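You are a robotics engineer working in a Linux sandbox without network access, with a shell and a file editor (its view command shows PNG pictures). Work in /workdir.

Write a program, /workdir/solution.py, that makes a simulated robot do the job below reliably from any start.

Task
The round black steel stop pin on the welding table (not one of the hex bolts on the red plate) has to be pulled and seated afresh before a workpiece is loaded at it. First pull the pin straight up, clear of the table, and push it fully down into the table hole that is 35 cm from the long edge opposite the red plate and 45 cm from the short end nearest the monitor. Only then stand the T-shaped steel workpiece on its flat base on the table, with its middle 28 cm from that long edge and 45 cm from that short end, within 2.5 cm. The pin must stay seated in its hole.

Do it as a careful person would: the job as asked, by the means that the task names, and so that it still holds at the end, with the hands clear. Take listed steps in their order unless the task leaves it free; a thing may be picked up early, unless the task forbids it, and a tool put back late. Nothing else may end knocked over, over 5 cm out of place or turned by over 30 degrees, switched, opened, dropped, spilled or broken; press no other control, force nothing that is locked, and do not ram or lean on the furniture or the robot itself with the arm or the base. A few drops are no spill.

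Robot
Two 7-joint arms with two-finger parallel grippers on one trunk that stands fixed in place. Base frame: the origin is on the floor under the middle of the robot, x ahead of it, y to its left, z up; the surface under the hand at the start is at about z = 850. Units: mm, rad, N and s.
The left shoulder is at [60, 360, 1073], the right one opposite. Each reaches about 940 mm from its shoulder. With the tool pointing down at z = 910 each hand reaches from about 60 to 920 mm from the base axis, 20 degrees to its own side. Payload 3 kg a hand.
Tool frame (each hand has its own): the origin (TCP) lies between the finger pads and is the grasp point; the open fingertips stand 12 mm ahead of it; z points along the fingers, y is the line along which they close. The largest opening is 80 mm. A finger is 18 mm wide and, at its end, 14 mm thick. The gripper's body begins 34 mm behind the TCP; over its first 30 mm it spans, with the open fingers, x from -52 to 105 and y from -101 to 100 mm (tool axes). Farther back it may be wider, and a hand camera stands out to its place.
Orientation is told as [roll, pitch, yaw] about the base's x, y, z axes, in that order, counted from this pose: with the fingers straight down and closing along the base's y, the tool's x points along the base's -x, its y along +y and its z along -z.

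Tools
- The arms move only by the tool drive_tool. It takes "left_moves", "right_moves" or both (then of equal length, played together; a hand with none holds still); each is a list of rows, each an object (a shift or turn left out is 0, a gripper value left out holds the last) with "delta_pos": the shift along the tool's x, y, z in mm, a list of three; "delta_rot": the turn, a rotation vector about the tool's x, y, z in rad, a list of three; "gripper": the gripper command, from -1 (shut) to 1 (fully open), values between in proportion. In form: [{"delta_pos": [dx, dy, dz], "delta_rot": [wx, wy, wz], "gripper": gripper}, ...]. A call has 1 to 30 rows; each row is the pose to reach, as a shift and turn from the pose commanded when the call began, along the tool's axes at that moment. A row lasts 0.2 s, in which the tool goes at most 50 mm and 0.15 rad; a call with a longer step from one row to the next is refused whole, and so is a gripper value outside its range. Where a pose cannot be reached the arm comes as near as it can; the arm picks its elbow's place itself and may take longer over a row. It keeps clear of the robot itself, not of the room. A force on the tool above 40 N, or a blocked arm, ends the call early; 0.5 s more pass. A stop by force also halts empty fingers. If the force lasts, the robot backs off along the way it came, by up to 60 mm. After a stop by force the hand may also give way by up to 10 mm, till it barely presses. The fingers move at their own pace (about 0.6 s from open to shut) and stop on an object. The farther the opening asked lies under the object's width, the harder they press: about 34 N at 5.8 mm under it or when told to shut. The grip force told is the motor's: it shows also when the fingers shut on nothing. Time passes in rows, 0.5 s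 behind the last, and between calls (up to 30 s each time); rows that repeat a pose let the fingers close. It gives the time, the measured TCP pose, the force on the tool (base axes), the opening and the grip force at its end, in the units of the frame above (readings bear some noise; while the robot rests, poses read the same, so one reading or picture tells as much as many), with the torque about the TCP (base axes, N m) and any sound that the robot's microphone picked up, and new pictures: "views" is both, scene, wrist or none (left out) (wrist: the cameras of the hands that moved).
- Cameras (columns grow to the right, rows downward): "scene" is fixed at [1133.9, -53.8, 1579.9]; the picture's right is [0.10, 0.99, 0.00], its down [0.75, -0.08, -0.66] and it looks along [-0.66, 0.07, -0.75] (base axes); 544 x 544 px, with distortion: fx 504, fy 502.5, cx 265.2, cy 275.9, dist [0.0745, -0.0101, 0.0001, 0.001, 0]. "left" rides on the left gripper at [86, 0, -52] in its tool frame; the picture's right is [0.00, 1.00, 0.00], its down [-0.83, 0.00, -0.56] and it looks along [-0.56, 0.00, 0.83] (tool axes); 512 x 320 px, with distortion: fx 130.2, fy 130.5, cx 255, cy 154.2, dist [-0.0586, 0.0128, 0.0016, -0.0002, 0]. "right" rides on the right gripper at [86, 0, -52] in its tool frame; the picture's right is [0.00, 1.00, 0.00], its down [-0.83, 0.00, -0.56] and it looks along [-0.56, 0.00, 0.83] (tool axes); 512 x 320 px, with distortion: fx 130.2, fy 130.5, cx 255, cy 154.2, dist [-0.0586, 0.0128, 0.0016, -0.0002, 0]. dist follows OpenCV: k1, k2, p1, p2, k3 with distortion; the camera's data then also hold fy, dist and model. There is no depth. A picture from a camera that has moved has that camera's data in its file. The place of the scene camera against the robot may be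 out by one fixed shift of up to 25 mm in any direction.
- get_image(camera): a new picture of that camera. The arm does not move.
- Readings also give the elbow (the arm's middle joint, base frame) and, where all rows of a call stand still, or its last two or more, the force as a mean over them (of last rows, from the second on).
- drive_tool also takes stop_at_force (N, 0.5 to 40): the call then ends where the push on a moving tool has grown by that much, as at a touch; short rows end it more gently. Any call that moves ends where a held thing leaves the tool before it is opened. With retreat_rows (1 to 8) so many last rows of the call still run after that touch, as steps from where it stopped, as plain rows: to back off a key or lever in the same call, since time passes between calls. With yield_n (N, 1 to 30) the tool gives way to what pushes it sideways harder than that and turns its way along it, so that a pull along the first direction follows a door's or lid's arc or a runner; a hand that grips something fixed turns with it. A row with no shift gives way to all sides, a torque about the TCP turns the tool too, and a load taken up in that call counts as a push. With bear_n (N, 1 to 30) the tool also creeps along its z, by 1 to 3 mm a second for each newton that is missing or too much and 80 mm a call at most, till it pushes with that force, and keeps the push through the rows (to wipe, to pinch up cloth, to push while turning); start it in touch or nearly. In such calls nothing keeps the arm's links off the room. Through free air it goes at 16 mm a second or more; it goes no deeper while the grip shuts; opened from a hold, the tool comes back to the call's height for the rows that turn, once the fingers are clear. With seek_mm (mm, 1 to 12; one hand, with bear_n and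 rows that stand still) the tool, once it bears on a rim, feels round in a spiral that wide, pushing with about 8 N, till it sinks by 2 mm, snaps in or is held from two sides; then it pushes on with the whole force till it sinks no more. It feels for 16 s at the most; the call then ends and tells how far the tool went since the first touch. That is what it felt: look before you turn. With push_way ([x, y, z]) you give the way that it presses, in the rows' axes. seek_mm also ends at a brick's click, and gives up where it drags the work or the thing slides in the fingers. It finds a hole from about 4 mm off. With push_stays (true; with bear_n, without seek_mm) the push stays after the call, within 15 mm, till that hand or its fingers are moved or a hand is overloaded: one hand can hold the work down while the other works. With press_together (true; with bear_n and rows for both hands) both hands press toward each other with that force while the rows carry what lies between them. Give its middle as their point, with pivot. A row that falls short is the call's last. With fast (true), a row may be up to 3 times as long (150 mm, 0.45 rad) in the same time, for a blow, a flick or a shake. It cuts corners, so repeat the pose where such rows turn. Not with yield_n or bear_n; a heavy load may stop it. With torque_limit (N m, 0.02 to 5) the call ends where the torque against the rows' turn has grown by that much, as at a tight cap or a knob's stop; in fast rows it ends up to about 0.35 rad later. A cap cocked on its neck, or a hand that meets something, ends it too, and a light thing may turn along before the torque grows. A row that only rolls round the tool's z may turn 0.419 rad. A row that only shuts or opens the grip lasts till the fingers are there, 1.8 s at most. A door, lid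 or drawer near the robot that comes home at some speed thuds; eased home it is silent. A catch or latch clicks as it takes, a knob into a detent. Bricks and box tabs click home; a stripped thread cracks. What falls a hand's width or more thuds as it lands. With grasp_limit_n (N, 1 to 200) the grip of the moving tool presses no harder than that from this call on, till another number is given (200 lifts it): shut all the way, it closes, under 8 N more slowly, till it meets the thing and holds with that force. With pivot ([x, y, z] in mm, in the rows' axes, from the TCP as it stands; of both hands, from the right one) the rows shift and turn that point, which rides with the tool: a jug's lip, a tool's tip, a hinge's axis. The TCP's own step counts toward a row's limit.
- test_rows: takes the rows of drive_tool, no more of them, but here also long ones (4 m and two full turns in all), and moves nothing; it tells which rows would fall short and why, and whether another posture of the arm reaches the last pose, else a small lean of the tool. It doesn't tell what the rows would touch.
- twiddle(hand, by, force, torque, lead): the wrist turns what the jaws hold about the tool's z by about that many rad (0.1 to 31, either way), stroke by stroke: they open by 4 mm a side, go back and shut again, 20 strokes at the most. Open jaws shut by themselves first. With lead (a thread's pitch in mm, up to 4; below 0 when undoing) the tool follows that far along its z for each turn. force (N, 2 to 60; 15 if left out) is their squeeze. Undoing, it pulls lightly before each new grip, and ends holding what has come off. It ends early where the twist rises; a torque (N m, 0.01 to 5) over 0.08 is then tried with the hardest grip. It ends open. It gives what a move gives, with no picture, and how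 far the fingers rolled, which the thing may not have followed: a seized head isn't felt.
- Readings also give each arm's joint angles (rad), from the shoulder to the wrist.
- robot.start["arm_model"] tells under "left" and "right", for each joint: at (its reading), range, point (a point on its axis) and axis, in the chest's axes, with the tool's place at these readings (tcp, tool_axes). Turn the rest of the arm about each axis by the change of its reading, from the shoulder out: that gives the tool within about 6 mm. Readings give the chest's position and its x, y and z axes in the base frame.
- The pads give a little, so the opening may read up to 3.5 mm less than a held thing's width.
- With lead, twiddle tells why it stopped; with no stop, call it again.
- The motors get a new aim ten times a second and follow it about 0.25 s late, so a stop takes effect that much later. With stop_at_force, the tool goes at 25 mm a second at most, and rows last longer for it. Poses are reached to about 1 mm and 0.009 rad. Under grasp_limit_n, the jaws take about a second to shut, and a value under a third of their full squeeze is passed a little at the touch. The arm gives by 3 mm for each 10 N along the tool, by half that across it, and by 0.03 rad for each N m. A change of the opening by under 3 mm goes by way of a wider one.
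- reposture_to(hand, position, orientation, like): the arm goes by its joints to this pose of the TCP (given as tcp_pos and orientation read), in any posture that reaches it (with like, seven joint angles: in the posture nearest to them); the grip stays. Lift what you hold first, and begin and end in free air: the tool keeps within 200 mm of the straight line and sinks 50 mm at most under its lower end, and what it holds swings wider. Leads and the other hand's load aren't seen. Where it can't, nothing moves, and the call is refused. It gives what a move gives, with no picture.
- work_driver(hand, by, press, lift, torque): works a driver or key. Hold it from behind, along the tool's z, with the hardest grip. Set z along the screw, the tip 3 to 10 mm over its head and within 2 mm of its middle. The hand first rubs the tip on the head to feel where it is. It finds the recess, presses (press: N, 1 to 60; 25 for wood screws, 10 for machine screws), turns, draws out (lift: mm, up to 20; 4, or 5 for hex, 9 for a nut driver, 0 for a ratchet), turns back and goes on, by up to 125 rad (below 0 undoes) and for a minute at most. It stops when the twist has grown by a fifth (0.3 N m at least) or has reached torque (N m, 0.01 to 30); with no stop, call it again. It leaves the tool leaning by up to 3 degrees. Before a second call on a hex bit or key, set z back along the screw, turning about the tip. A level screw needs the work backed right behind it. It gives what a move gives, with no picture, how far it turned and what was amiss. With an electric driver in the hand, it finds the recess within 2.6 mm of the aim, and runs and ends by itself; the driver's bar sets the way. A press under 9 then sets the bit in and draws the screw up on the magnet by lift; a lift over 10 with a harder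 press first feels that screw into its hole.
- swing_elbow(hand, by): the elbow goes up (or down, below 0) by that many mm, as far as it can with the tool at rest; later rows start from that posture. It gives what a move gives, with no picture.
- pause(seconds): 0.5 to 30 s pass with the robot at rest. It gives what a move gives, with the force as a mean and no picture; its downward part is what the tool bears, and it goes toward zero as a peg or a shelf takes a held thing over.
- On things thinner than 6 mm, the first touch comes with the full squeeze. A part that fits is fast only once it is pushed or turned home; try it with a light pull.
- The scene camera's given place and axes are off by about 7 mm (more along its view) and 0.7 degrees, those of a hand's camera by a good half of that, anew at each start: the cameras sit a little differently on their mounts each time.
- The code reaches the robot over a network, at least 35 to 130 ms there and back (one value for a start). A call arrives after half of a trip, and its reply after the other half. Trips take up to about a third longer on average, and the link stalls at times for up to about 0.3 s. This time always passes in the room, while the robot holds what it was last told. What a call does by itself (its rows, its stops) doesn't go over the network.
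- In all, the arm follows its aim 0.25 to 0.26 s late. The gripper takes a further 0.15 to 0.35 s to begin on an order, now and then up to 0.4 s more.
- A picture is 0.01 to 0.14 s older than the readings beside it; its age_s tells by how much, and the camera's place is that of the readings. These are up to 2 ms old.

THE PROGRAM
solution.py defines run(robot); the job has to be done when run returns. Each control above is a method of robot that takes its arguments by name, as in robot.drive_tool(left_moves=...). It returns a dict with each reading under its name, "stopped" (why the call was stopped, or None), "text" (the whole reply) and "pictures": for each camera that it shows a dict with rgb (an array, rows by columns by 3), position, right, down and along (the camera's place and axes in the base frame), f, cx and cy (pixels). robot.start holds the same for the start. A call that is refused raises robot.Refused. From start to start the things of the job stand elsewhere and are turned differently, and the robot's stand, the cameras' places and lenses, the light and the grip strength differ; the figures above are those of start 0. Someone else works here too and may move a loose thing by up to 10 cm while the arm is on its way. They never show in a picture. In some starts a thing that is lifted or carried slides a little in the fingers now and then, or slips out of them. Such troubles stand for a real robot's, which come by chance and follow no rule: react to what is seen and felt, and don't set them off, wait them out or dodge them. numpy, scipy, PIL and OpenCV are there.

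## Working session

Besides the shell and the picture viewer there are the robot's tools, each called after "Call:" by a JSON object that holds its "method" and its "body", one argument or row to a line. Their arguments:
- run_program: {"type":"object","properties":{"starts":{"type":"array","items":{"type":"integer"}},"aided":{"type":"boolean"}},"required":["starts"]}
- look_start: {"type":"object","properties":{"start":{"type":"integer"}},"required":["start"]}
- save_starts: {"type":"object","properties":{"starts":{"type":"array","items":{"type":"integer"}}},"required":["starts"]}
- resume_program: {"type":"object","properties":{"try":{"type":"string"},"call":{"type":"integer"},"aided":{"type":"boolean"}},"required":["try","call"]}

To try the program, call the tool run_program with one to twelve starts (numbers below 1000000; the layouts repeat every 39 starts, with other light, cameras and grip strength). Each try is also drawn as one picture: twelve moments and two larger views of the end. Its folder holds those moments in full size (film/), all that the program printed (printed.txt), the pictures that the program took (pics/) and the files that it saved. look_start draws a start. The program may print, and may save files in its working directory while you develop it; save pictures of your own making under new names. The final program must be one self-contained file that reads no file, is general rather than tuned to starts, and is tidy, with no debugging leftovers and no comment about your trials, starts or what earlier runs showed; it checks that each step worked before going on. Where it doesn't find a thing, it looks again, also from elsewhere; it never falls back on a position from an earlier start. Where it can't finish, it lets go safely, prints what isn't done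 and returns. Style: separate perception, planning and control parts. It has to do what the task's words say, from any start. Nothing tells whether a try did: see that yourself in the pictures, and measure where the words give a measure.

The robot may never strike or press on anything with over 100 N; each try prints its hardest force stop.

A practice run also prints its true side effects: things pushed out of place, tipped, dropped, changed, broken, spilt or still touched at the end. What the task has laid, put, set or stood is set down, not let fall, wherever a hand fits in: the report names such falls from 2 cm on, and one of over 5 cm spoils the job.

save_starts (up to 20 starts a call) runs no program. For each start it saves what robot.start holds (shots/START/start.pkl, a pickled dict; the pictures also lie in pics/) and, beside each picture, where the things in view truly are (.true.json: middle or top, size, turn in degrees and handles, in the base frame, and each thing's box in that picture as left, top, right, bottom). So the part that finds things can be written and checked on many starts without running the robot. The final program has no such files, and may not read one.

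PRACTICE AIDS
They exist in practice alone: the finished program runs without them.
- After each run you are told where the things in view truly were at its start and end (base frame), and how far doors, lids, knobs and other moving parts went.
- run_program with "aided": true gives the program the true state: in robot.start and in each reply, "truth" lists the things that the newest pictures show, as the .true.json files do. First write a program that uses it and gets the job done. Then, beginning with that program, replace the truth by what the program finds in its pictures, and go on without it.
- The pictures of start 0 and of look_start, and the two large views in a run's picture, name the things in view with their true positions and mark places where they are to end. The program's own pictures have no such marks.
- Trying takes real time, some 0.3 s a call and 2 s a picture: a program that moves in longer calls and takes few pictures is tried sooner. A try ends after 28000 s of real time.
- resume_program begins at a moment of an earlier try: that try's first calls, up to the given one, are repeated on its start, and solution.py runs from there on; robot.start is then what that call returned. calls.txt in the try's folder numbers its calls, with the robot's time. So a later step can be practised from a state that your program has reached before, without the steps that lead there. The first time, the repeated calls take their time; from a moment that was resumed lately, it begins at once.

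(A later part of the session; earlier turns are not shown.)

```bash
cd /workdir && ls && wc -l src/*.py && cat mk.sh && cat src/a_geometry.py src/c_planning.py
```

```text
dev
mk.sh
mont.py
mont2.py
pics
runs
shots
solution.py
src
src_bak1
start0
tab.py
  125 src/a_geometry.py
  370 src/b_perception.py
  215 src/c_planning.py
  197 src/d_control.py
  290 src/e_job.py
   92 src/e_job_aided.py
   54 src/z_debug.py
 1343 total
#!/bin/bash
cd /workdir/src; cat a_geometry.py b_perception.py c_planning.py d_control.py e_job.py > ../solution.py
[ "$1" = dbg ] && cat z_debug.py >> ../solution.py
python -c "import ast;ast.parse(open('/workdir/solution.py').read())"
"""Re-seat the stop pin of the welding table, then stand the T-shaped workpiece at it.

Units are mm, rad and N; places are in the robot's base frame unless said otherwise.
"""
from collections import namedtuple
from itertools import product

import cv2
import numpy as np
from scipy import ndimage, optimize
from scipy.spatial.transform import Rotation

# The job, as (distance from the long edge opposite the red plate, from the monitor's end).
PIN_GOAL = (350, 450)
TEE_GOAL = (280, 450)
TEE_TOLERANCE = 25

# The shapes of the things.
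TABLE_HEIGHT = 850
TABLE_SIZE = (1000, 1500)
HOLE_PITCH, HOLE_RADIUS = 100, 8
HEAD_RADIUS, HEAD_HEIGHT, SHANK_LENGTH = 12.5, 36, 26
TEE_LENGTH, TEE_WIDTH, TEE_HEIGHT, TEE_PLATE = 165, 40, 50, 6
PIN_WEIGHT, TEE_WEIGHT = 1.7, 6.4
TORCH_CORNER = (580, 700)  # on the table beyond this, the torch and its hose are in the way
FINGERTIP = 12


class Unfinished(Exception):
    """A step that could not be done."""


# ======================================================================== geometry

UP = np.array([0.0, 0.0, 1.0])
TOOL_DOWN = np.diag([-1.0, 1.0, -1.0])

Pose = namedtuple("Pose", "p R")
Tee = namedtuple("Tee", "centre yaw")  # the middle of its underside, and its web's bearing


def rot(vector):
    return Rotation.from_rotvec(vector).as_matrix()


def rotvec(matrix):
    return Rotation.from_matrix(matrix).as_rotvec()


def wrap(angle, period=2 * np.pi):
    return (angle + period / 2) % period - period / 2


def unit(vector):
    return vector / np.linalg.norm(vector)


def heading(angle):
    return np.array([np.cos(angle), np.sin(angle), 0.0])


def bearing(vector):
    return np.arctan2(vector[1], vector[0])


def gap(a, b):
    """Distance in the ground plan."""
    return np.linalg.norm((a - b)[..., :2], axis=-1)


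def attitude(yaw, lean=0.0):
    """Tool axes with the camera looking toward `yaw` and the fingers leaning that way."""
    return rot(UP * yaw) @ rot([0, -lean, 0]) @ TOOL_DOWN


def raised(pose, height):
    return Pose(pose.p + height * UP, pose.R)


def backed(pose, distance):
    return Pose(pose.p - distance * pose.R[:, 2], pose.R)


class Table:
    """The table top: u counts from the edge opposite the red plate, v from the monitor's end."""

    def __init__(self, corner, u_axis, v_axis):
        self.corner, self.u_axis, self.v_axis = corner, u_axis, v_axis
        self.z = corner[2]

    def point(self, u, v):
        return self.corner + np.multiply.outer(u, self.u_axis) + np.multiply.outer(v, self.v_axis)

    def coords(self, point):
        return (point - self.corner) @ np.array([self.u_axis, self.v_axis]).T

    def holes(self):
        u, v = np.meshgrid(*(np.arange(HOLE_PITCH / 2, size, HOLE_PITCH) for size in TABLE_SIZE))
        return self.point(u.ravel(), v.ravel())


def hand_boxes(opening):
    """Boxes (low and high corner, tool frame) that hold the gripper and its camera."""
    half = opening / 2
    boxes = [((-33, -101, -110), (33, 101, -34)), ((-52, -46, -110), (105, 46, -34))]
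    for z0, z1, thickness in ((-9, FINGERTIP, 15), (-34, -9, 28)):
        boxes += [((-10, half, z0), (10, half + thickness, z1)),
                  ((-10, -half - thickness, z0), (10, -half, z1))]
    return np.array(boxes, float)


def box_corners(boxes):
    picks = np.array(list(product((0, 1), repeat=3)))
    return boxes[:, picks, np.arange(3)]


def tee_axes(tee):
    return np.array([heading(tee.yaw), heading(tee.yaw + np.pi / 2), UP])



def same_tee(a, b, along, across):
    """Whether two places of the workpiece agree, within so much along and across its web."""
    shift = abs(tee_axes(a)[:2] @ (a.centre - b.centre))
    return (shift < (along, across)).all() and abs(wrap(a.yaw - b.yaw, np.pi)) < across / 75

# ======================================================================== planning

HOOK_TILT = np.radians(15)
CARRY_HEIGHT = 18

PinPlan = namedtuple("PinPlan", "arm R height opening side")
TeePlan = namedtuple("TeePlan", "arm grasp lifted opening roll offset firm")


class Reach:
    """Where an arm can put its tool."""

    HAND, WRIST_OFFSET, SPAN = 207, 88, 719.4

    def __init__(self, start, side):
        model = start["arm_model"][side]
        self.shoulder = np.array(start["chest position"]) + model["point"][1]
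        self.mid_yaw = np.sign(model["axis"][6][2]) * np.mean(model["range"][6])
        self.free_yaw = np.ptp(model["range"][6]) / 2 - 0.4

    def azimuth(self, point):
        return bearing(point - self.shoulder)

    def split(self, pose):
        """The pose's yaw (on the branch that the wrist can turn to) and its tilt vector."""
        fingers = pose.R[:, 2]
        axis = np.cross(-UP, fingers)
        sine = np.linalg.norm(axis)
        tilt = axis * np.arctan2(sine, -fingers[2]) / max(sine, 1e-9)
        middle = self.azimuth(pose.p) + self.mid_yaw
        return middle + wrap(bearing(-(rot(-tilt) @ pose.R)[:, 0]) - middle), tilt

    def slack(self, point, fingers):
        """How much farther the arm could stretch; takes arrays of poses too."""
        wrist = point - self.HAND * fingers - self.shoulder
        along = np.sum(wrist * fingers, axis=-1)
        across = np.sqrt(np.maximum(np.sum(wrist * wrist, axis=-1) - along ** 2, 0))
        return self.SPAN - np.hypot(across - self.WRIST_OFFSET, along)

    def reaches(self, pose, margin=6):
        turn = self.split(pose)[0] - self.azimuth(pose.p) - self.mid_yaw
        return self.slack(pose.p, pose.R[:, 2]) >= margin and abs(turn) < self.free_yaw

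    def between(self, start, end, step):
        """Poses from `start` (left out) to `end`, at most `step` apart."""
        (yaw0, tilt0), (yaw1, tilt1) = self.split(start), self.split(end)
        turn = abs(yaw1 - yaw0) + np.linalg.norm(tilt1 - tilt0)
        count = np.ceil(max(1, np.linalg.norm(end.p - start.p) / step,
                            turn / min(0.14, 0.03 + step / 220)))
        return [Pose(start.p + k * (end.p - start.p),
                     rot(tilt0 + k * (tilt1 - tilt0)) @ attitude(yaw0 + k * (yaw1 - yaw0)))
                for k in np.arange(1, count + 1) / count]

    def viewpoint(self, target, height, ahead, turn=0.0):
        """A pose from which the hand's camera sees `target`, `ahead` of the fingers and clear of them."""
        azimuth = self.azimuth(target)
        yaw = azimuth + turn
        for lean, retreat in product((0, 0.25), range(0, 160, 10)):
            pose = Pose(target + height * UP - ahead * heading(yaw) - retreat * heading(azimuth),
                        attitude(yaw, lean))
            if self.reaches(pose, 20):
                return pose
        return Pose(self.shoulder * [1, 1, 0] + 720 * heading(azimuth) + (target[2] + 260) * UP,
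                    attitude(azimuth, 0.25))


def tee_points(tee):
    """Points along the edges of the workpiece."""
    half, plate = TEE_LENGTH / 2, TEE_PLATE / 2
    section = [(y, TEE_PLATE) for y in (-TEE_WIDTH / 2, -10, 10, TEE_WIDTH / 2)]
    section += list(product((-plate, plate), np.linspace(12, TEE_HEIGHT, 7)))
    local = [(x, y, z) for x in np.linspace(-half, half, 15) for y, z in section]
    return tee.centre + np.array(local) @ tee_axes(tee)


def pin_points(foot):
    """Points on the head of a seated pin."""
    return np.array([foot + HEAD_RADIUS * heading(angle) + height * UP
                     for angle in np.arange(16) * np.pi / 8 for height in (12, 24, HEAD_HEIGHT)])


def clearance(pose, opening, points):
    """The least distance between the hand and any of the points."""
    local = ((points - pose.p) @ pose.R)[:, None]
    boxes = hand_boxes(opening)
    outside = np.maximum(np.maximum(boxes[:, 0] - local, local - boxes[:, 1]), 0)
    return np.sqrt((outside ** 2).sum(-1).min())


def lowest(pose, opening):
    """The height of the hand's lowest corner."""
    return pose.p[2] + (box_corners(hand_boxes(opening)) @ pose.R[2]).min()


def footprint_gap(tee, point):
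    """The distance in the ground plan from the workpiece's base to a point."""
    local = np.abs((point - tee.centre) @ tee_axes(tee)[:2].T)
    return np.linalg.norm(np.maximum(local - [TEE_LENGTH / 2, TEE_WIDTH / 2], 0), axis=-1)


def pin_pose(R, tip_offset, tip, tilt=0.0):
    """The tool's pose that puts the held pin's tip at `tip`, tilted toward a finger."""
    turn = rot(np.cross(UP, R[:, 1]) * tilt)
    return Pose(tip - turn @ tip_offset, turn @ R)


def plan_pin(arms, source, hole, tee):
    """How to hold the pin so that both holes are in reach and the hand misses the workpiece."""
    if footprint_gap(tee, np.linspace(source, hole, 60)).min() < HEAD_RADIUS + 4:
        return None
    obstacle, way = tee_points(tee), unit(hole - source + 1e-6)
    options = sorted(product(arms, range(-180, 181, 15), range(0, 22, 3), (20, 25), (1, -1)),
                     key=lambda option: option[2] + abs(option[1]) / 30)
    best, least = None, np.inf
    for arm, turn, lean, height, side in options:
        cost = lean + abs(turn) / 30 + (height - 20) / 2 + gap(source, arm.shoulder) / 200
        if cost >= least:
            continue
        R = attitude(arm.azimuth(hole) + np.radians(turn), np.radians(lean if abs(turn) <= 90 else -lean))
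        ends = [Pose(foot + height * UP, R) for foot in (source, hole)]
        hooked = pin_pose(R, -(height + SHANK_LENGTH) * UP, hole - 2 * UP, side * HOOK_TILT)
        if not all(arm.reaches(pose, 10) for pose in (*ends, hooked, *(raised(end, 80) for end in ends))):
            continue
        room = min(clearance(pose, 44, obstacle) for pose in (*ends, hooked))
        cost += 2 * max(0, 15 - room) + 6 * abs(way @ R[:, 0])  # best with one finger ahead and one behind
        if room >= 4 and cost < least:
            best, least = PinPlan(arm, R, height, 44, side), cost
    return best


def plan_tee(arms, tee, pin):
    """A grasp on the web, as upright and as central as the reach and the pin allow."""
    web, obstacle, own = heading(tee.yaw), pin_points(pin), tee_points(tee)
    grid = np.array(list(product(np.radians(np.arange(0, 43, 3)), np.radians(np.arange(-24, 25, 8)),
                                 range(-76, 77, 4), (32, 36, 40, 44), (0, 10, 15, 20, 25))))
    roll, pitch, offset, height, short = grid.T
    depth = FINGERTIP + (TEE_HEIGHT - height) * np.cos(roll) - (short + TEE_PLATE / 2) * np.sin(roll)
    awkward = (np.degrees(roll) + np.degrees(abs(pitch)) / 2 + abs(offset) * 0.3 + offset ** 2 / 100
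               + short / 2 + (30 - depth) * 0.7 + 5 * np.maximum(12 - depth, 0))
    best, least = None, np.inf
    for arm in arms:
        outward = np.cross(UP, web)
        outward *= np.sign(outward @ (tee.centre - arm.shoulder))
        roll_axis = np.cross(outward, UP)
        tilts = rot(np.outer(roll, roll_axis)) @ rot(np.outer(pitch, outward))
        points = tee.centre + np.outer(offset, web) + np.outer(height, UP) - np.outer(short, outward)
        slack = arm.slack(points, -tilts[:, :, 2])
        costs = awkward - np.minimum(slack, 60) / 30
        usable = np.flatnonzero((slack >= 3) & (depth >= 6))
        for i in usable[np.argsort(costs[usable])]:
            if costs[i] >= least:
                break
            for yaw, opening in product((tee.yaw, tee.yaw + np.pi), (44, 28, 60, 70)):
                grasp = Pose(points[i], tilts[i] @ attitude(yaw))
                if lowest(grasp, opening) < tee.centre[2] + 2:
                    continue
                room = min(clearance(grasp, opening, own), clearance(grasp, opening, obstacle))
                cost = costs[i] + abs(wrap(yaw - arm.azimuth(grasp.p))) + 1.5 * max(0, 12 - room)
                if room < 4 or cost >= least:
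                    continue
                lifted = Pose(grasp.p + (CARRY_HEIGHT + 12 * np.sin(roll[i])) * UP
                              - 50 * np.sin(roll[i]) * outward, grasp.R)
                if not all(arm.reaches(pose, 2) for pose in (grasp, lifted, backed(grasp, 60))):
                    continue
                firm = abs(offset[i]) <= 30 and depth[i] >= 17
                best, least = TeePlan(arm, grasp, lifted, opening, roll[i] * roll_axis, offset[i], firm), cost
    return best


def carry_pose(plan, tee, place):
    """The tool's pose that holds the workpiece over `place`, as level as the reach allows."""
    turn = rot(UP * wrap(place.yaw - tee.yaw, np.pi))
    point = place.centre + turn @ (plan.offset * heading(tee.yaw))
    point[2] = plan.lifted.p[2]
    for undone in np.linspace(1, 0, 7):
        pose = Pose(point, turn @ rot(-undone * plan.roll) @ plan.grasp.R)
        if plan.arm.reaches(pose):
            return pose, undone == 1
    return None, False


def plan_carry(plan, tee, place, pin, table):
    """Tool poses that take the workpiece to `place`, low over the table and round the pin."""
    end, level = carry_pose(plan, tee, place)
    if not level:
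        return None
    (u0, v0), (u1, _), (pin_u, pin_v) = (table.coords(point) for point in (tee.centre, place.centre, pin))
    routes = [[]]
    for side, room in product(sorted((1, -1), key=lambda side: -side * (v0 - pin_v)), (135, 115)):
        v = pin_v + side * max(side * (v0 - pin_v), room)
        routes += [[(u, v), (u1, v)] for u in (u0, min(u0, pin_u + 70))]
    needed = min(HEAD_RADIUS + 15, footprint_gap(tee, pin) - 2)
    for route in routes:
        stops = [tee] + [Tee(table.point(u, v), place.yaw) for u, v in route] + [place]
        swept = [Tee(a.centre + k * (b.centre - a.centre), a.yaw + k * wrap(b.yaw - a.yaw, np.pi))
                 for a, b in zip(stops, stops[1:]) for k in np.linspace(0, 1, 25)]
        poses = [carry_pose(plan, tee, stop)[0] for stop in stops[1:-1]] + [end]
        if all(poses) and min(footprint_gap(stop, pin) for stop in swept) >= needed:
            return poses
    return None


def staging_places(arms, tee, table, keep_clear):
    """Free places in easy reach where the workpiece can stand for a while, the nearest first."""
    u, v = table.coords(tee.centre)
    shifts = sorted(product(range(-200, 101, 25), range(-200, 201, 25)), key=lambda shift: np.hypot(*shift))
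    for du, dv in shifts:
        place = Tee(table.point(u + du, v + dv), bearing(table.v_axis))
        inside = 150 < u + du < 650 and 120 < v + dv < 850
        if inside and footprint_gap(place, keep_clear).min() > 75 and any(
                arm.reaches(Pose(place.centre + 60 * UP, attitude(arm.azimuth(place.centre))), 25)
                for arm in arms):
            yield place
```

```bash
cd /workdir && cat src/d_control.py
```

```text
# ======================================================================== control

class Arm(Reach):
    """One arm, moved to poses in the base frame."""

    def __init__(self, robot, side):
        super().__init__(robot.start, side)
        self.robot, self.side, self.reply = robot, side, robot.start
        self.aim = self.pose

    def read(self, name):
        return self.reply[f"{self.side}_{name}"]

    @property
    def pose(self):
        turn = Rotation.from_euler("xyz", self.read("orientation")).as_matrix()
        return Pose(np.array(self.read("tcp_pos")), turn @ TOOL_DOWN)

    @property
    def opening(self):
        return self.read("gripper_width")

    @property
    def force(self):
        return np.array(self.reply.get(f"{self.side}_mean force", self.read("wrist_force")))

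    def move(self, *targets, step=45, hold=0, opening=None, views=None, **options):
        """Go through the targets and rest for `hold` rows; False if that was cut short."""
        path = [self.aim]
        for target in targets:
            path += self.between(path[-1], target, step)
        path = path[1:] + path[-1:] * hold
        while path:
            part, path, start = path[:30], path[30:], self.aim
            rows = [{"delta_pos": ((pose.p - start.p) @ start.R).tolist(),
                     "delta_rot": rotvec(start.R.T @ pose.R).tolist()} for pose in part]
            if opening is not None:
                rows[0]["gripper"] = opening / 40 - 1
            if views and not path:
                options["views"] = views
            self.reply = self.robot.drive_tool(**{f"{self.side}_moves": rows}, **options)
            gave_way = "bear_n" in options or "yield_n" in options
            self.aim = self.pose if self.reply["stopped"] or gave_way else part[-1]
            if self.reply["stopped"]:
                return False
        return True

    def travel(self, *targets, **options):
        """A move through free air; an aim that has drifted from the tool's place is set right."""
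        arrived = self.move(*targets, **options)
        turn = np.linalg.norm(rotvec(self.aim.R.T @ self.pose.R))
        if np.linalg.norm(self.pose.p - self.aim.p) > 1.2 or turn > 0.012:
            self.aim = self.pose
        return arrived

    def settle(self, target, **options):
        """Travel to a pose, and correct what is left over."""
        self.travel(target, **options)
        for _ in range(2):
            if np.linalg.norm(self.aim.p - target.p) > 0.5:
                self.travel(target, step=10, hold=1)

    def feel(self, target, force, step=1.0, **options):
        """Creep toward a pose; True if something was touched on the way."""
        return not self.move(target, step=step, stop_at_force=force, **options)

    def grip(self, opening):
        self.move(hold=3, opening=opening)

    def rise(self, z):
        """Go straight up to a height, drawing in where the reach ends."""
        if self.pose.p[2] >= z - 2:
            return
        target = raised(self.aim, z - self.aim.p[2])
        while self.slack(target.p, target.R[:, 2]) < 4:
            target = Pose(target.p - 5 * heading(self.azimuth(target.p)), target.R)
        self.travel(target, step=25)

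    def release(self, opening, z):
        self.grip(opening)
        self.rise(z)

    def holds(self, thickness):
        return abs(self.opening - thickness) < 4


def feel_pin_top(arm, foot, R, force):
    """Press on the pin's head with shut fingers; gives the tool's height at the touch, if any."""
    over = Pose(foot + (HEAD_HEIGHT + FINGERTIP) * UP, R)
    arm.settle(raised(over, SHANK_LENGTH + 6), opening=0, hold=2, step=25)
    touched = arm.feel(raised(over, 9), 4, step=2.5) or arm.feel(raised(over, -4 - force), force, step=0.8)
    height = arm.pose.p[2]
    arm.travel(raised(over, SHANK_LENGTH + 6), step=15)
    return height if touched else None


class HeldPin:
    """The moves of an arm with the pin in its fingers."""

    def __init__(self, plan, tip):
        self.arm, self.R, self.side = plan.arm, plan.R, plan.side
        self.toward = plan.side * plan.R[:, 1]
        self.sideways = np.cross(UP, plan.R[:, 1])
        offset = tip - self.arm.pose.p
        self.offset = offset - (offset @ self.toward) * self.toward  # the fingers centre the pin
        self.length = plan.height + SHANK_LENGTH  # from the tool down to the tip, in a good grip

    def at(self, tip, tilt=0.0):
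        return pin_pose(self.R, self.offset, tip, self.side * tilt)

    def at_height(self, z):
        return self.at(np.r_[self.tip[:2], z])

    @property
    def tip(self):
        pose = self.arm.pose
        return pose.p + pose.R @ self.R.T @ self.offset

    @property
    def held(self):
        return self.arm.holds(2 * HEAD_RADIUS)

    def touch_down(self, z):
        """Lower the tip to the table, which shows how far the pin has slid; True if it met a hole."""
        arm = self.arm
        self.offset[2] = -self.length
        if not arm.feel(self.at_height(z - 10), 3) or self.tip[2] < z - 3:
            return True
        if self.tip[2] > z + 7 and self.held:  # with a light grip the fingers slide back down the head
            arm.move(hold=4, opening=0, grasp_limit_n=3)
            arm.feel(self.at_height(z - 2), 15)
            arm.move(hold=5, opening=0, grasp_limit_n=200)
            arm.travel(raised(arm.pose, 5), step=5)
            if not arm.feel(self.at_height(z - 10), 3):
                return True
        self.offset[2] -= self.tip[2] - z
        return False

    def carry(self, hole):
        """Lift the pin straight up and take it to above a hole; False if it is lost or blocked."""
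        arm, stops = self.arm, []
        for _ in range(6):
            arm.feel(self.at_height(hole[2] + CARRY_HEIGHT), 25, step=5, hold=2)
            if not self.held or self.tip[2] < hole[2] + CARRY_HEIGHT / 2:
                return False
            if not arm.feel(self.at(hole + CARRY_HEIGHT * UP), 0.75 * PIN_WEIGHT, step=5):
                arm.settle(self.at(hole + CARRY_HEIGHT * UP), step=5)
                return self.held
            arm.move(hold=6)
            if stops and gap(stops[-1], self.tip) < 10:
                return False
            stops.append(self.tip)
            if self.held and arm.force[2] > -PIN_WEIGHT / 2:
                self.touch_down(hole[2])
        return False

    def hook(self, hole):
        """Slide the tilted tip along the table till its low edge drops into the hole."""
        arm, start = self.arm, hole - 4 * self.toward
        arm.travel(self.at(self.tip + 6 * UP), step=5)
        arm.settle(self.at(start + 6 * UP, HOOK_TILT), step=10)
        arm.move(hold=3)
        self.unloaded = arm.force
        arm.feel(self.at(start - 4 * UP, HOOK_TILT), 3)
        way = unit(0.8 * self.toward - UP) @ arm.aim.R
        arm.move(hold=15, bear_n=7, yield_n=1, push_way=way.tolist())
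        return self.held and self.tip[2] < hole[2] - 0.5

    def straighten(self):
        """Swing the hooked pin upright, keeping it lightly against the hole's far rim."""
        tip = self.tip - UP
        for share in (0.75, 0.5, 0.33, 0.16, 0, 0):
            wanted = 5 * UP - 4 * share * self.toward
            tip = tip + np.clip(0.3 * (self.arm.force - self.unloaded - wanted), -2.5, 2.5)
            self.arm.move(self.at(tip, share * HOOK_TILT), hold=2)

    def enter(self, hole):
        """Bring the tip from above a hole into its mouth."""
        if self.touch_down(hole[2]):
            return self.held
        for shift in (0, 3, -3, 6, -6):
            if not self.held:
                break
            if self.hook(hole + shift * self.sideways):
                self.straighten()
                if self.tip[2] < hole[2] - 3:
                    return self.held
        self.arm.travel(self.at_height(hole[2] + CARRY_HEIGHT), step=5)
        return False

    def seat(self, hole):
        """Carry the pin to a hole and push it down; False if it did not go in."""
        if not (self.carry(hole) and self.enter(hole)):
            return False
        self.arm.feel(raised(self.arm.aim, hole[2] - SHANK_LENGTH - 12 - self.tip[2]), 12, yield_n=2)
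        return True
```

```bash
cd /workdir && cat src/e_job.py src/z_debug.py
```

```text
# ======================================================================== the job

TEE_SURE, TEE_LIKELY = 0.66, 0.4  # fits of the workpiece's edges
PIN_SURE, PIN_LIKELY = 0.15, 0.08  # evidence for the pin's head
WORK_HEIGHT = 130                 # over the table, the hand passes above everything of the job


class Job:
    def __init__(self, robot):
        self.robot = robot
        self.arms = [Arm(robot, side) for side in ("left", "right")]
        self.lattice = Lattice({arm.side: np.zeros(6) for arm in self.arms})
        self.arm = self.frame = self.work = None
        self.pin_index = None  # the grid index of the hole that the pin is in
        self.tee = None        # where the workpiece was last seen
        self.seat_height = None  # the tool's height when it touches the seated pin
        self.left_to_do = ["seat the pin in its hole", "stand the workpiece in its place"]

    @property
    def table(self):
        return self.lattice.table(*self.frame)

    @property
    def pin(self):
        return self.lattice.point(self.pin_index)

    @property
    def hole(self):
        return self.table.point(*PIN_GOAL)

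    def run(self):
        self.survey()
        self.work = self.hole
        self.reseat_pin()
        self.left_to_do.pop(0)
        self.place_tee()
        self.left_to_do.pop(0)

    # ------------------------------------------------------------ looking

    def view(self, arm, calibrate=True):
        view = View(arm.reply["pictures"][arm.side], self.lattice.mounts[arm.side], (arm.pose, arm.opening))
        if calibrate:
            self.lattice.add(view)
        return view

    def look(self, pose=None, calibrate=True, **options):
        self.arm.travel(*([pose] if pose else []), hold=3, views="wrist", **options)
        return self.view(self.arm, calibrate)

    def use(self, arm):
        """Work with this arm from now on, with the other one drawn back."""
        self.arm = arm
        for other in self.arms:
            rest = Pose(other.shoulder + [360, np.sign(other.shoulder[1]) * 40, 110], attitude(0))
            if other is not arm and gap(other.pose.p, self.work) < 700 and gap(other.pose.p, rest.p) > 20:
                other.rise(TABLE_HEIGHT + WORK_HEIGHT)
                other.travel(rest)

    def look_at(self, target, height, ahead, turn):
        """A picture of a place on the table, taken by the nearer arm."""
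        self.use(min(self.arms, key=lambda arm: gap(arm.shoulder, target) - 60 * (arm is self.arm)))
        self.arm.rise(self.table.z + WORK_HEIGHT)
        return self.look(self.arm.viewpoint(target, height, ahead, turn), opening=80)

    def workable(self, points):
        """Which points lie on the table, in reach and away from the torch at the red plate."""
        u, v = np.moveaxis(self.table.coords(points), -1, 0)
        on_table = (u > 30) & (v > 30) & (u < TABLE_SIZE[0] - 30) & (v < TABLE_SIZE[1] - 30)
        in_reach = np.min([gap(points, arm.shoulder) for arm in self.arms], axis=0) < 980
        return on_table & in_reach & ~((u > TORCH_CORNER[0]) & (v > TORCH_CORNER[1]))

    def scan_places(self):
        """Places from which the workable part of the table can be searched, the nearest first."""
        places = self.table.point(*np.array(list(product((200, 420), (200, 450, 700, 950)))).T)
        return sorted(places[self.workable(places)], key=lambda place: gap(place, self.hole))

    def survey(self):
        """Look round from high up till the table's edges, the red plate and the monitor are found."""
        scene = self.robot.start["pictures"]["scene"]
        place, along = np.array(scene["position"]), np.array(scene["along"])
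        self.work = place + along * (TABLE_HEIGHT - place[2]) / along[2]
        for arm in self.arms:
            self.view(arm)
        for arm in sorted(self.arms, key=lambda arm: gap(arm.shoulder, self.work)):
            self.use(arm)
            azimuth = arm.azimuth(self.work)
            post = arm.shoulder + 430 * heading(azimuth) + 200 * UP
            for turn, lean in ((0, 0), (0, 1.1), (0.5, 1.1), (0.8, 0.2), (-0.8, 0.2), (-0.6, 1.1)):
                self.look(Pose(post, attitude(azimuth + turn, lean)), opening=80)
                self.frame = find_frame(self.lattice, sightings=2)
                if self.frame:
                    return
        self.frame = find_frame(self.lattice, sightings=1)
        if not self.frame:
            raise Unfinished("the table's edges, its red plate and the monitor were not all found")

    def find_pin(self):
        """Find the hole that the pin stands in, and confirm it from close by."""
        first, tried = len(self.lattice.views) * (self.pin_index is not None), []
        for place in [self.hole] + self.scan_places():
            self.look_at(place, 220, 55, -0.8)
            feet = self.table.holes()
            feet = feet[self.workable(feet)]
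            evidence = pin_evidence(self.lattice, self.lattice.views[first:], feet)
            for i in np.argsort(-evidence)[:2]:
                index = self.lattice.index(feet[i]).round()
                if evidence[i] < PIN_LIKELY or tried.count(tuple(index)) == 2:
                    continue
                view = self.look_at(feet[i], 160, 100, 0.0 if tuple(index) in tried else 0.8)
                tried.append(tuple(index))
                if pin_evidence(self.lattice, [view], self.lattice.point(index)[None])[0] > PIN_SURE:
                    self.pin_index = index
                    return
        raise Unfinished("the pin was not found")

    def glimpse_tee(self, reply):
        """Roughly where the fixed camera shows the workpiece."""
        return find_tee(View(reply["pictures"]["scene"], np.zeros(6)), self.hole, 400, self.workable)[1].centre

    def tee_places(self):
        """Places at which to look for the workpiece, the likeliest first."""
        yield self.tee.centre if self.tee else self.glimpse_tee(self.robot.start)
        self.use(None)
        yield self.glimpse_tee(self.robot.get_image(camera="scene"))
        yield from self.scan_places()

    def find_tee(self):
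        """Find the workpiece. A weak fit counts only if it stays put, as a reflection would not."""
        for place in self.tee_places():
            last = None
            for turn in (0, 0.8, -0.8):
                score, tee = find_tee(self.look_at(place, 170, 42, turn), place, 170, self.workable)
                if score < TEE_LIKELY or score < TEE_SURE and last and not same_tee(tee, last, 80, 8):
                    break
                if score > TEE_SURE and gap(tee.centre, place) < 90 or last and same_tee(tee, last, 8, 4):
                    self.tee = tee
                    return tee
                last, place = tee, tee.centre
        raise Unfinished("the workpiece was not found standing on the table")

    # ------------------------------------------------------------ the pin

    def approach_pin(self):
        """Plan the pin's move and go above it; a workpiece that hinders is first stood aside."""
        for _ in range(5):
            plan = plan_pin(self.arms, self.pin, self.hole, self.find_tee())
            if plan is None:
                way = np.linspace(self.pin, self.hole, 10)
                if footprint_gap(self.tee, way).min() > 150:
                    break
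                self.move_tee(None, way)
                continue
            self.use(plan.arm)
            plan.arm.rise(self.table.z + WORK_HEIGHT)
            # Seen from the same height and side, the way between the two holes is known best.
            views = [self.look(Pose(foot + 110 * UP, plan.R), opening=80) for foot in (self.hole, self.pin)]
            score, tee = find_tee(views[0], self.hole, 120, self.workable)
            if score < TEE_SURE - 0.1 or same_tee(tee, self.tee, 30, 8):
                return plan
            self.tee = tee
        raise Unfinished("the pin and its hole are not both free and in reach")

    def feel_pin(self, plan):
        """How far the pin stands above its seat; None if it is not there."""
        top = feel_pin_top(plan.arm, self.pin, plan.R, 12)
        if top and self.seat_height is None:  # the first touch also tells the table's height
            self.seat_height, self.lattice.height = top, top - FINGERTIP - HEAD_HEIGHT
            self.lattice.adjust()
        return top and top - self.seat_height

    def move_pin(self, plan, proud):
        """Take the pin to its hole, or, failing that, back; True if it went into its hole."""
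        arm, grasp = plan.arm, Pose(self.pin + (plan.height + proud) * UP, plan.R)
        arm.settle(raised(grasp, 40), opening=plan.opening, hold=3)
        if not arm.feel(grasp, 6, step=3):
            arm.grip(0)
        pin = HeldPin(plan, self.pin + (proud - SHANK_LENGTH) * UP)
        arrived = pin.held and pin.seat(self.hole)
        if arrived:
            self.pin_index = self.lattice.index(self.hole).round()
        elif pin.held and not pin.seat(self.pin):
            pin.touch_down(self.table.z)
        arm.release(plan.opening, self.table.z + 80)
        return arrived

    def reseat_pin(self):
        """Move the pin till it is felt seated in its hole; after a mishap all is looked at afresh."""
        for _ in range(5):
            self.find_pin()
            plan = self.approach_pin()
            proud = self.feel_pin(plan)
            if proud is not None and self.move_pin(plan, proud):
                proud = self.feel_pin(plan)
                if proud is not None and proud < 1.5:
                    return
        raise Unfinished("the pin could not be seated")

    # ------------------------------------------------------------ the workpiece

    def hover_over_tee(self):
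        """Bring a hand over the web, till the workpiece is seen where the grasp expects it."""
        for _ in range(6):
            plan = plan_tee(self.arms, self.tee, self.pin)
            if plan is None:
                raise Unfinished("the workpiece is out of reach")
            hover = backed(plan.grasp, 60)
            if plan.arm is not self.arm or gap(self.arm.pose.p, hover.p) > 25:
                self.use(plan.arm)
                plan.arm.rise(self.table.z + WORK_HEIGHT)
                if gap(plan.arm.pose.p, hover.p) > 150:
                    self.look(plan.arm.viewpoint(self.tee.centre, 170, 42), opening=80)
            view = self.look(hover, opening=plan.opening, step=30)
            score, tee = find_tee(view, self.tee.centre, 60, self.workable)
            if score > TEE_LIKELY and same_tee(tee, self.tee, 6, 3):
                return plan
            self.tee = tee if score > TEE_SURE else self.find_tee()
        return None

    def lift_tee(self, plan):
        """Grip the web and lift; True if the workpiece's weight then hangs in the fingers."""
        arm, hover = plan.arm, backed(plan.grasp, 60)
        arm.settle(hover)
        if arm.feel(plan.grasp, 6, step=4):
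            arm.travel(hover, step=15)
            return False
        arm.grip(0)
        arm.move(plan.lifted, step=5, hold=4)
        if arm.opening > TEE_PLATE / 2 and (arm.force[2] < -TEE_WEIGHT / 2 or not plan.firm):
            return True
        self.set_down_tee()
        return False

    def set_down_tee(self):
        arm, table = self.arm, self.table
        arm.move(hold=4)
        self.tee = Tee(np.r_[arm.pose.p[:2], table.z], self.tee.yaw)
        if arm.opening > TEE_PLATE / 2:
            arm.feel(raised(arm.aim, table.z + FINGERTIP - arm.aim.p[2]), TEE_WEIGHT + 2.5)
            arm.grip(36)
        arm.rise(table.z + WORK_HEIGHT)

    def route_tee(self, plan, goal, keep_clear):
        """The way to `goal`, or, without one or without a firm grasp, to a free place."""
        places = [goal] * bool(goal and plan.firm) + list(staging_places(self.arms, self.tee, self.table, keep_clear))
        routes = (plan_carry(plan, self.tee, place, self.pin, self.table) for place in places)
        return next(filter(None, routes), None)

    def move_tee(self, goal, keep_clear):
        """Carry the workpiece along its route; where it slips or meets something it is set down."""
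        plan = self.hover_over_tee()
        if plan is None:
            return
        route = self.route_tee(plan, goal, keep_clear)
        if route is None:
            raise Unfinished("there is no way to carry the workpiece past the pin")
        if not self.lift_tee(plan):
            return
        if not plan.arm.holds(TEE_PLATE):  # pinched askew, so it has not rolled with the hand
            route = self.route_tee(plan._replace(roll=np.zeros(3), firm=False), goal, keep_clear) or []
        plan.arm.move(*route, step=5, stop_at_force=5 if plan.firm else 8)
        self.set_down_tee()

    def place_tee(self):
        for _ in range(8):
            goal = Tee(self.table.point(*TEE_GOAL), bearing(self.table.v_axis))
            if gap(self.find_tee().centre, goal.centre) < TEE_TOLERANCE / 2:
                return
            self.move_tee(goal, self.pin[None])
        raise Unfinished("the workpiece could not be brought to its place")

    def let_go(self):
        """Set down whatever is held and take the hands clear."""
        for arm in self.arms:
            if arm.holds(2 * HEAD_RADIUS) or arm.holds(TEE_PLATE):
                arm.feel(raised(arm.aim, TABLE_HEIGHT + FINGERTIP - arm.pose.p[2]), 9)
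                arm.grip(44)
            arm.rise(TABLE_HEIGHT + WORK_HEIGHT)


def run(robot):
    job = Job(robot)
    try:
        job.run()
    except (Unfinished, robot.Refused) as trouble:
        job.let_go()
        print(f"Stopped: {trouble}. Not done: {'; '.join(job.left_to_do)}.")
    else:
        print("The pin is seated in its hole and the workpiece stands at it.")

# ---- debugging shim
import pickle as _pk, inspect as _ins
_LOG=open('dbg.txt','w')
def say(*a): _LOG.write(' '.join(map(str,a))+'\n');_LOG.flush()
class _Proxy:
    def __init__(s,robot): s._r=robot;s.start=robot.start;s.Refused=robot.Refused;s.log=[('both','start',robot.start)];s.n=0
    def __getattr__(s,k):
        f=getattr(s._r,k)
        def call(*a,**kw):
            tag='/'.join(x.function+':'+str(x.lineno) if i==0 else x.function for i,x in enumerate([x for x in _ins.stack(0)[1:6] if x.function not in('move','<genexpr>','<lambda>')][:3][::-1]))
            _inject(s,k,tag,kw);r=f(*a,**kw);s.n+=1
            h='right' if 'right_moves' in kw or kw.get('hand')=='right' or kw.get('camera')=='right' else 'left'
            tr=' '.join(f"{x['name'][-3:]}{[int(v) for v in x['centre']]},{x['yaw']},{x['tilt']}" for x in r.get('truth',[]) if 'steel' in x['name'])
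            if h+'_tcp_pos' in r:
                say(s.n,h[0],tag,r['time_s'],r[h+'_tcp_pos'],r[h+'_orientation'],'F',[round(v,1) for v in r.get(h+'_mean force',r[h+'_wrist_force'])],'w',r[h+'_gripper_width'],r[h+'_finger_force'],'|',tr,'|',(r['stopped'] or '')[:110])
            if h in r.get('pictures',{}): s.log.append((h,tag,r))
            return r
        return call
import os as _os,json as _json
_INJ=_json.load(open('/workdir/inject.json')) if _os.path.exists('/workdir/inject.json') else []
def _inject(s,k,tag,kw):
    import re
    if k!='drive_tool': return
    rows=kw.get('left_moves') or kw.get('right_moves');t=re.sub(r':\d+','',tag)
    if getattr(s,'reclose',0): rows[0].setdefault('gripper',-1);s.reclose=0
    for e in _INJ:
        if t.endswith(e['tag']) and kw.get('stop_at_force',99)<e.get('below',100) and e.get('nth',1)>0:
            e['nth']=e.get('nth',1)-1
            if e['nth']==0:
                rng=np.random.default_rng(int(s.start['left_tcp_pos'][0]*10));i=int(len(rows)*rng.uniform(*e['at']));w=rng.uniform(*e['w']);n=int(rng.integers(*e['rows']))
                rows[i]['gripper']=w/40-1
                if i+n<len(rows): rows[i+n]['gripper']=-1
                s.reclose=1;say('   # INJECT row',i,'of',len(rows),'w',round(w,1),'for',n)
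_run=run
def run(robot):
    p=_Proxy(robot)
    try: _run(p)
    except Exception:
        import traceback;say(traceback.format_exc());_print('EXCEPTION',traceback.format_exc()[-150:])
    finally: _pk.dump(p.log,open('log.pkl','wb'))
def _trace(name,fmt):
    f=globals()[name]
    def g(*a,**k):
        r=f(*a,**k);say('   #',name,fmt(r,*a));return r
    globals()[name]=g
_trace('find_tee',lambda r,*a:'%.2f %s %.1f'%(r[0],r[1].centre.round(1),np.degrees(r[1].yaw)))
_trace('pin_evidence',lambda r,l,v,f:'%s %s'%(np.sort(r)[::-1][:3].round(2),f[r.argmax()].round(1)))
_trace('find_frame',lambda r,*a:r is not None)
_trace('feel_pin_top',lambda r,*a:r)
_trace('plan_tee',lambda p,*a:p and '%s roll %.0f off %d open %d firm %s'%(p.arm.side,np.degrees(np.linalg.norm(p.roll)),p.offset,p.opening,p.firm))
_print=print
def print(*a):
    say('   # RESULT',*a);_print(str(a[0])[:90] if 'Stopped' in str(a[0]) else 'ok')
```

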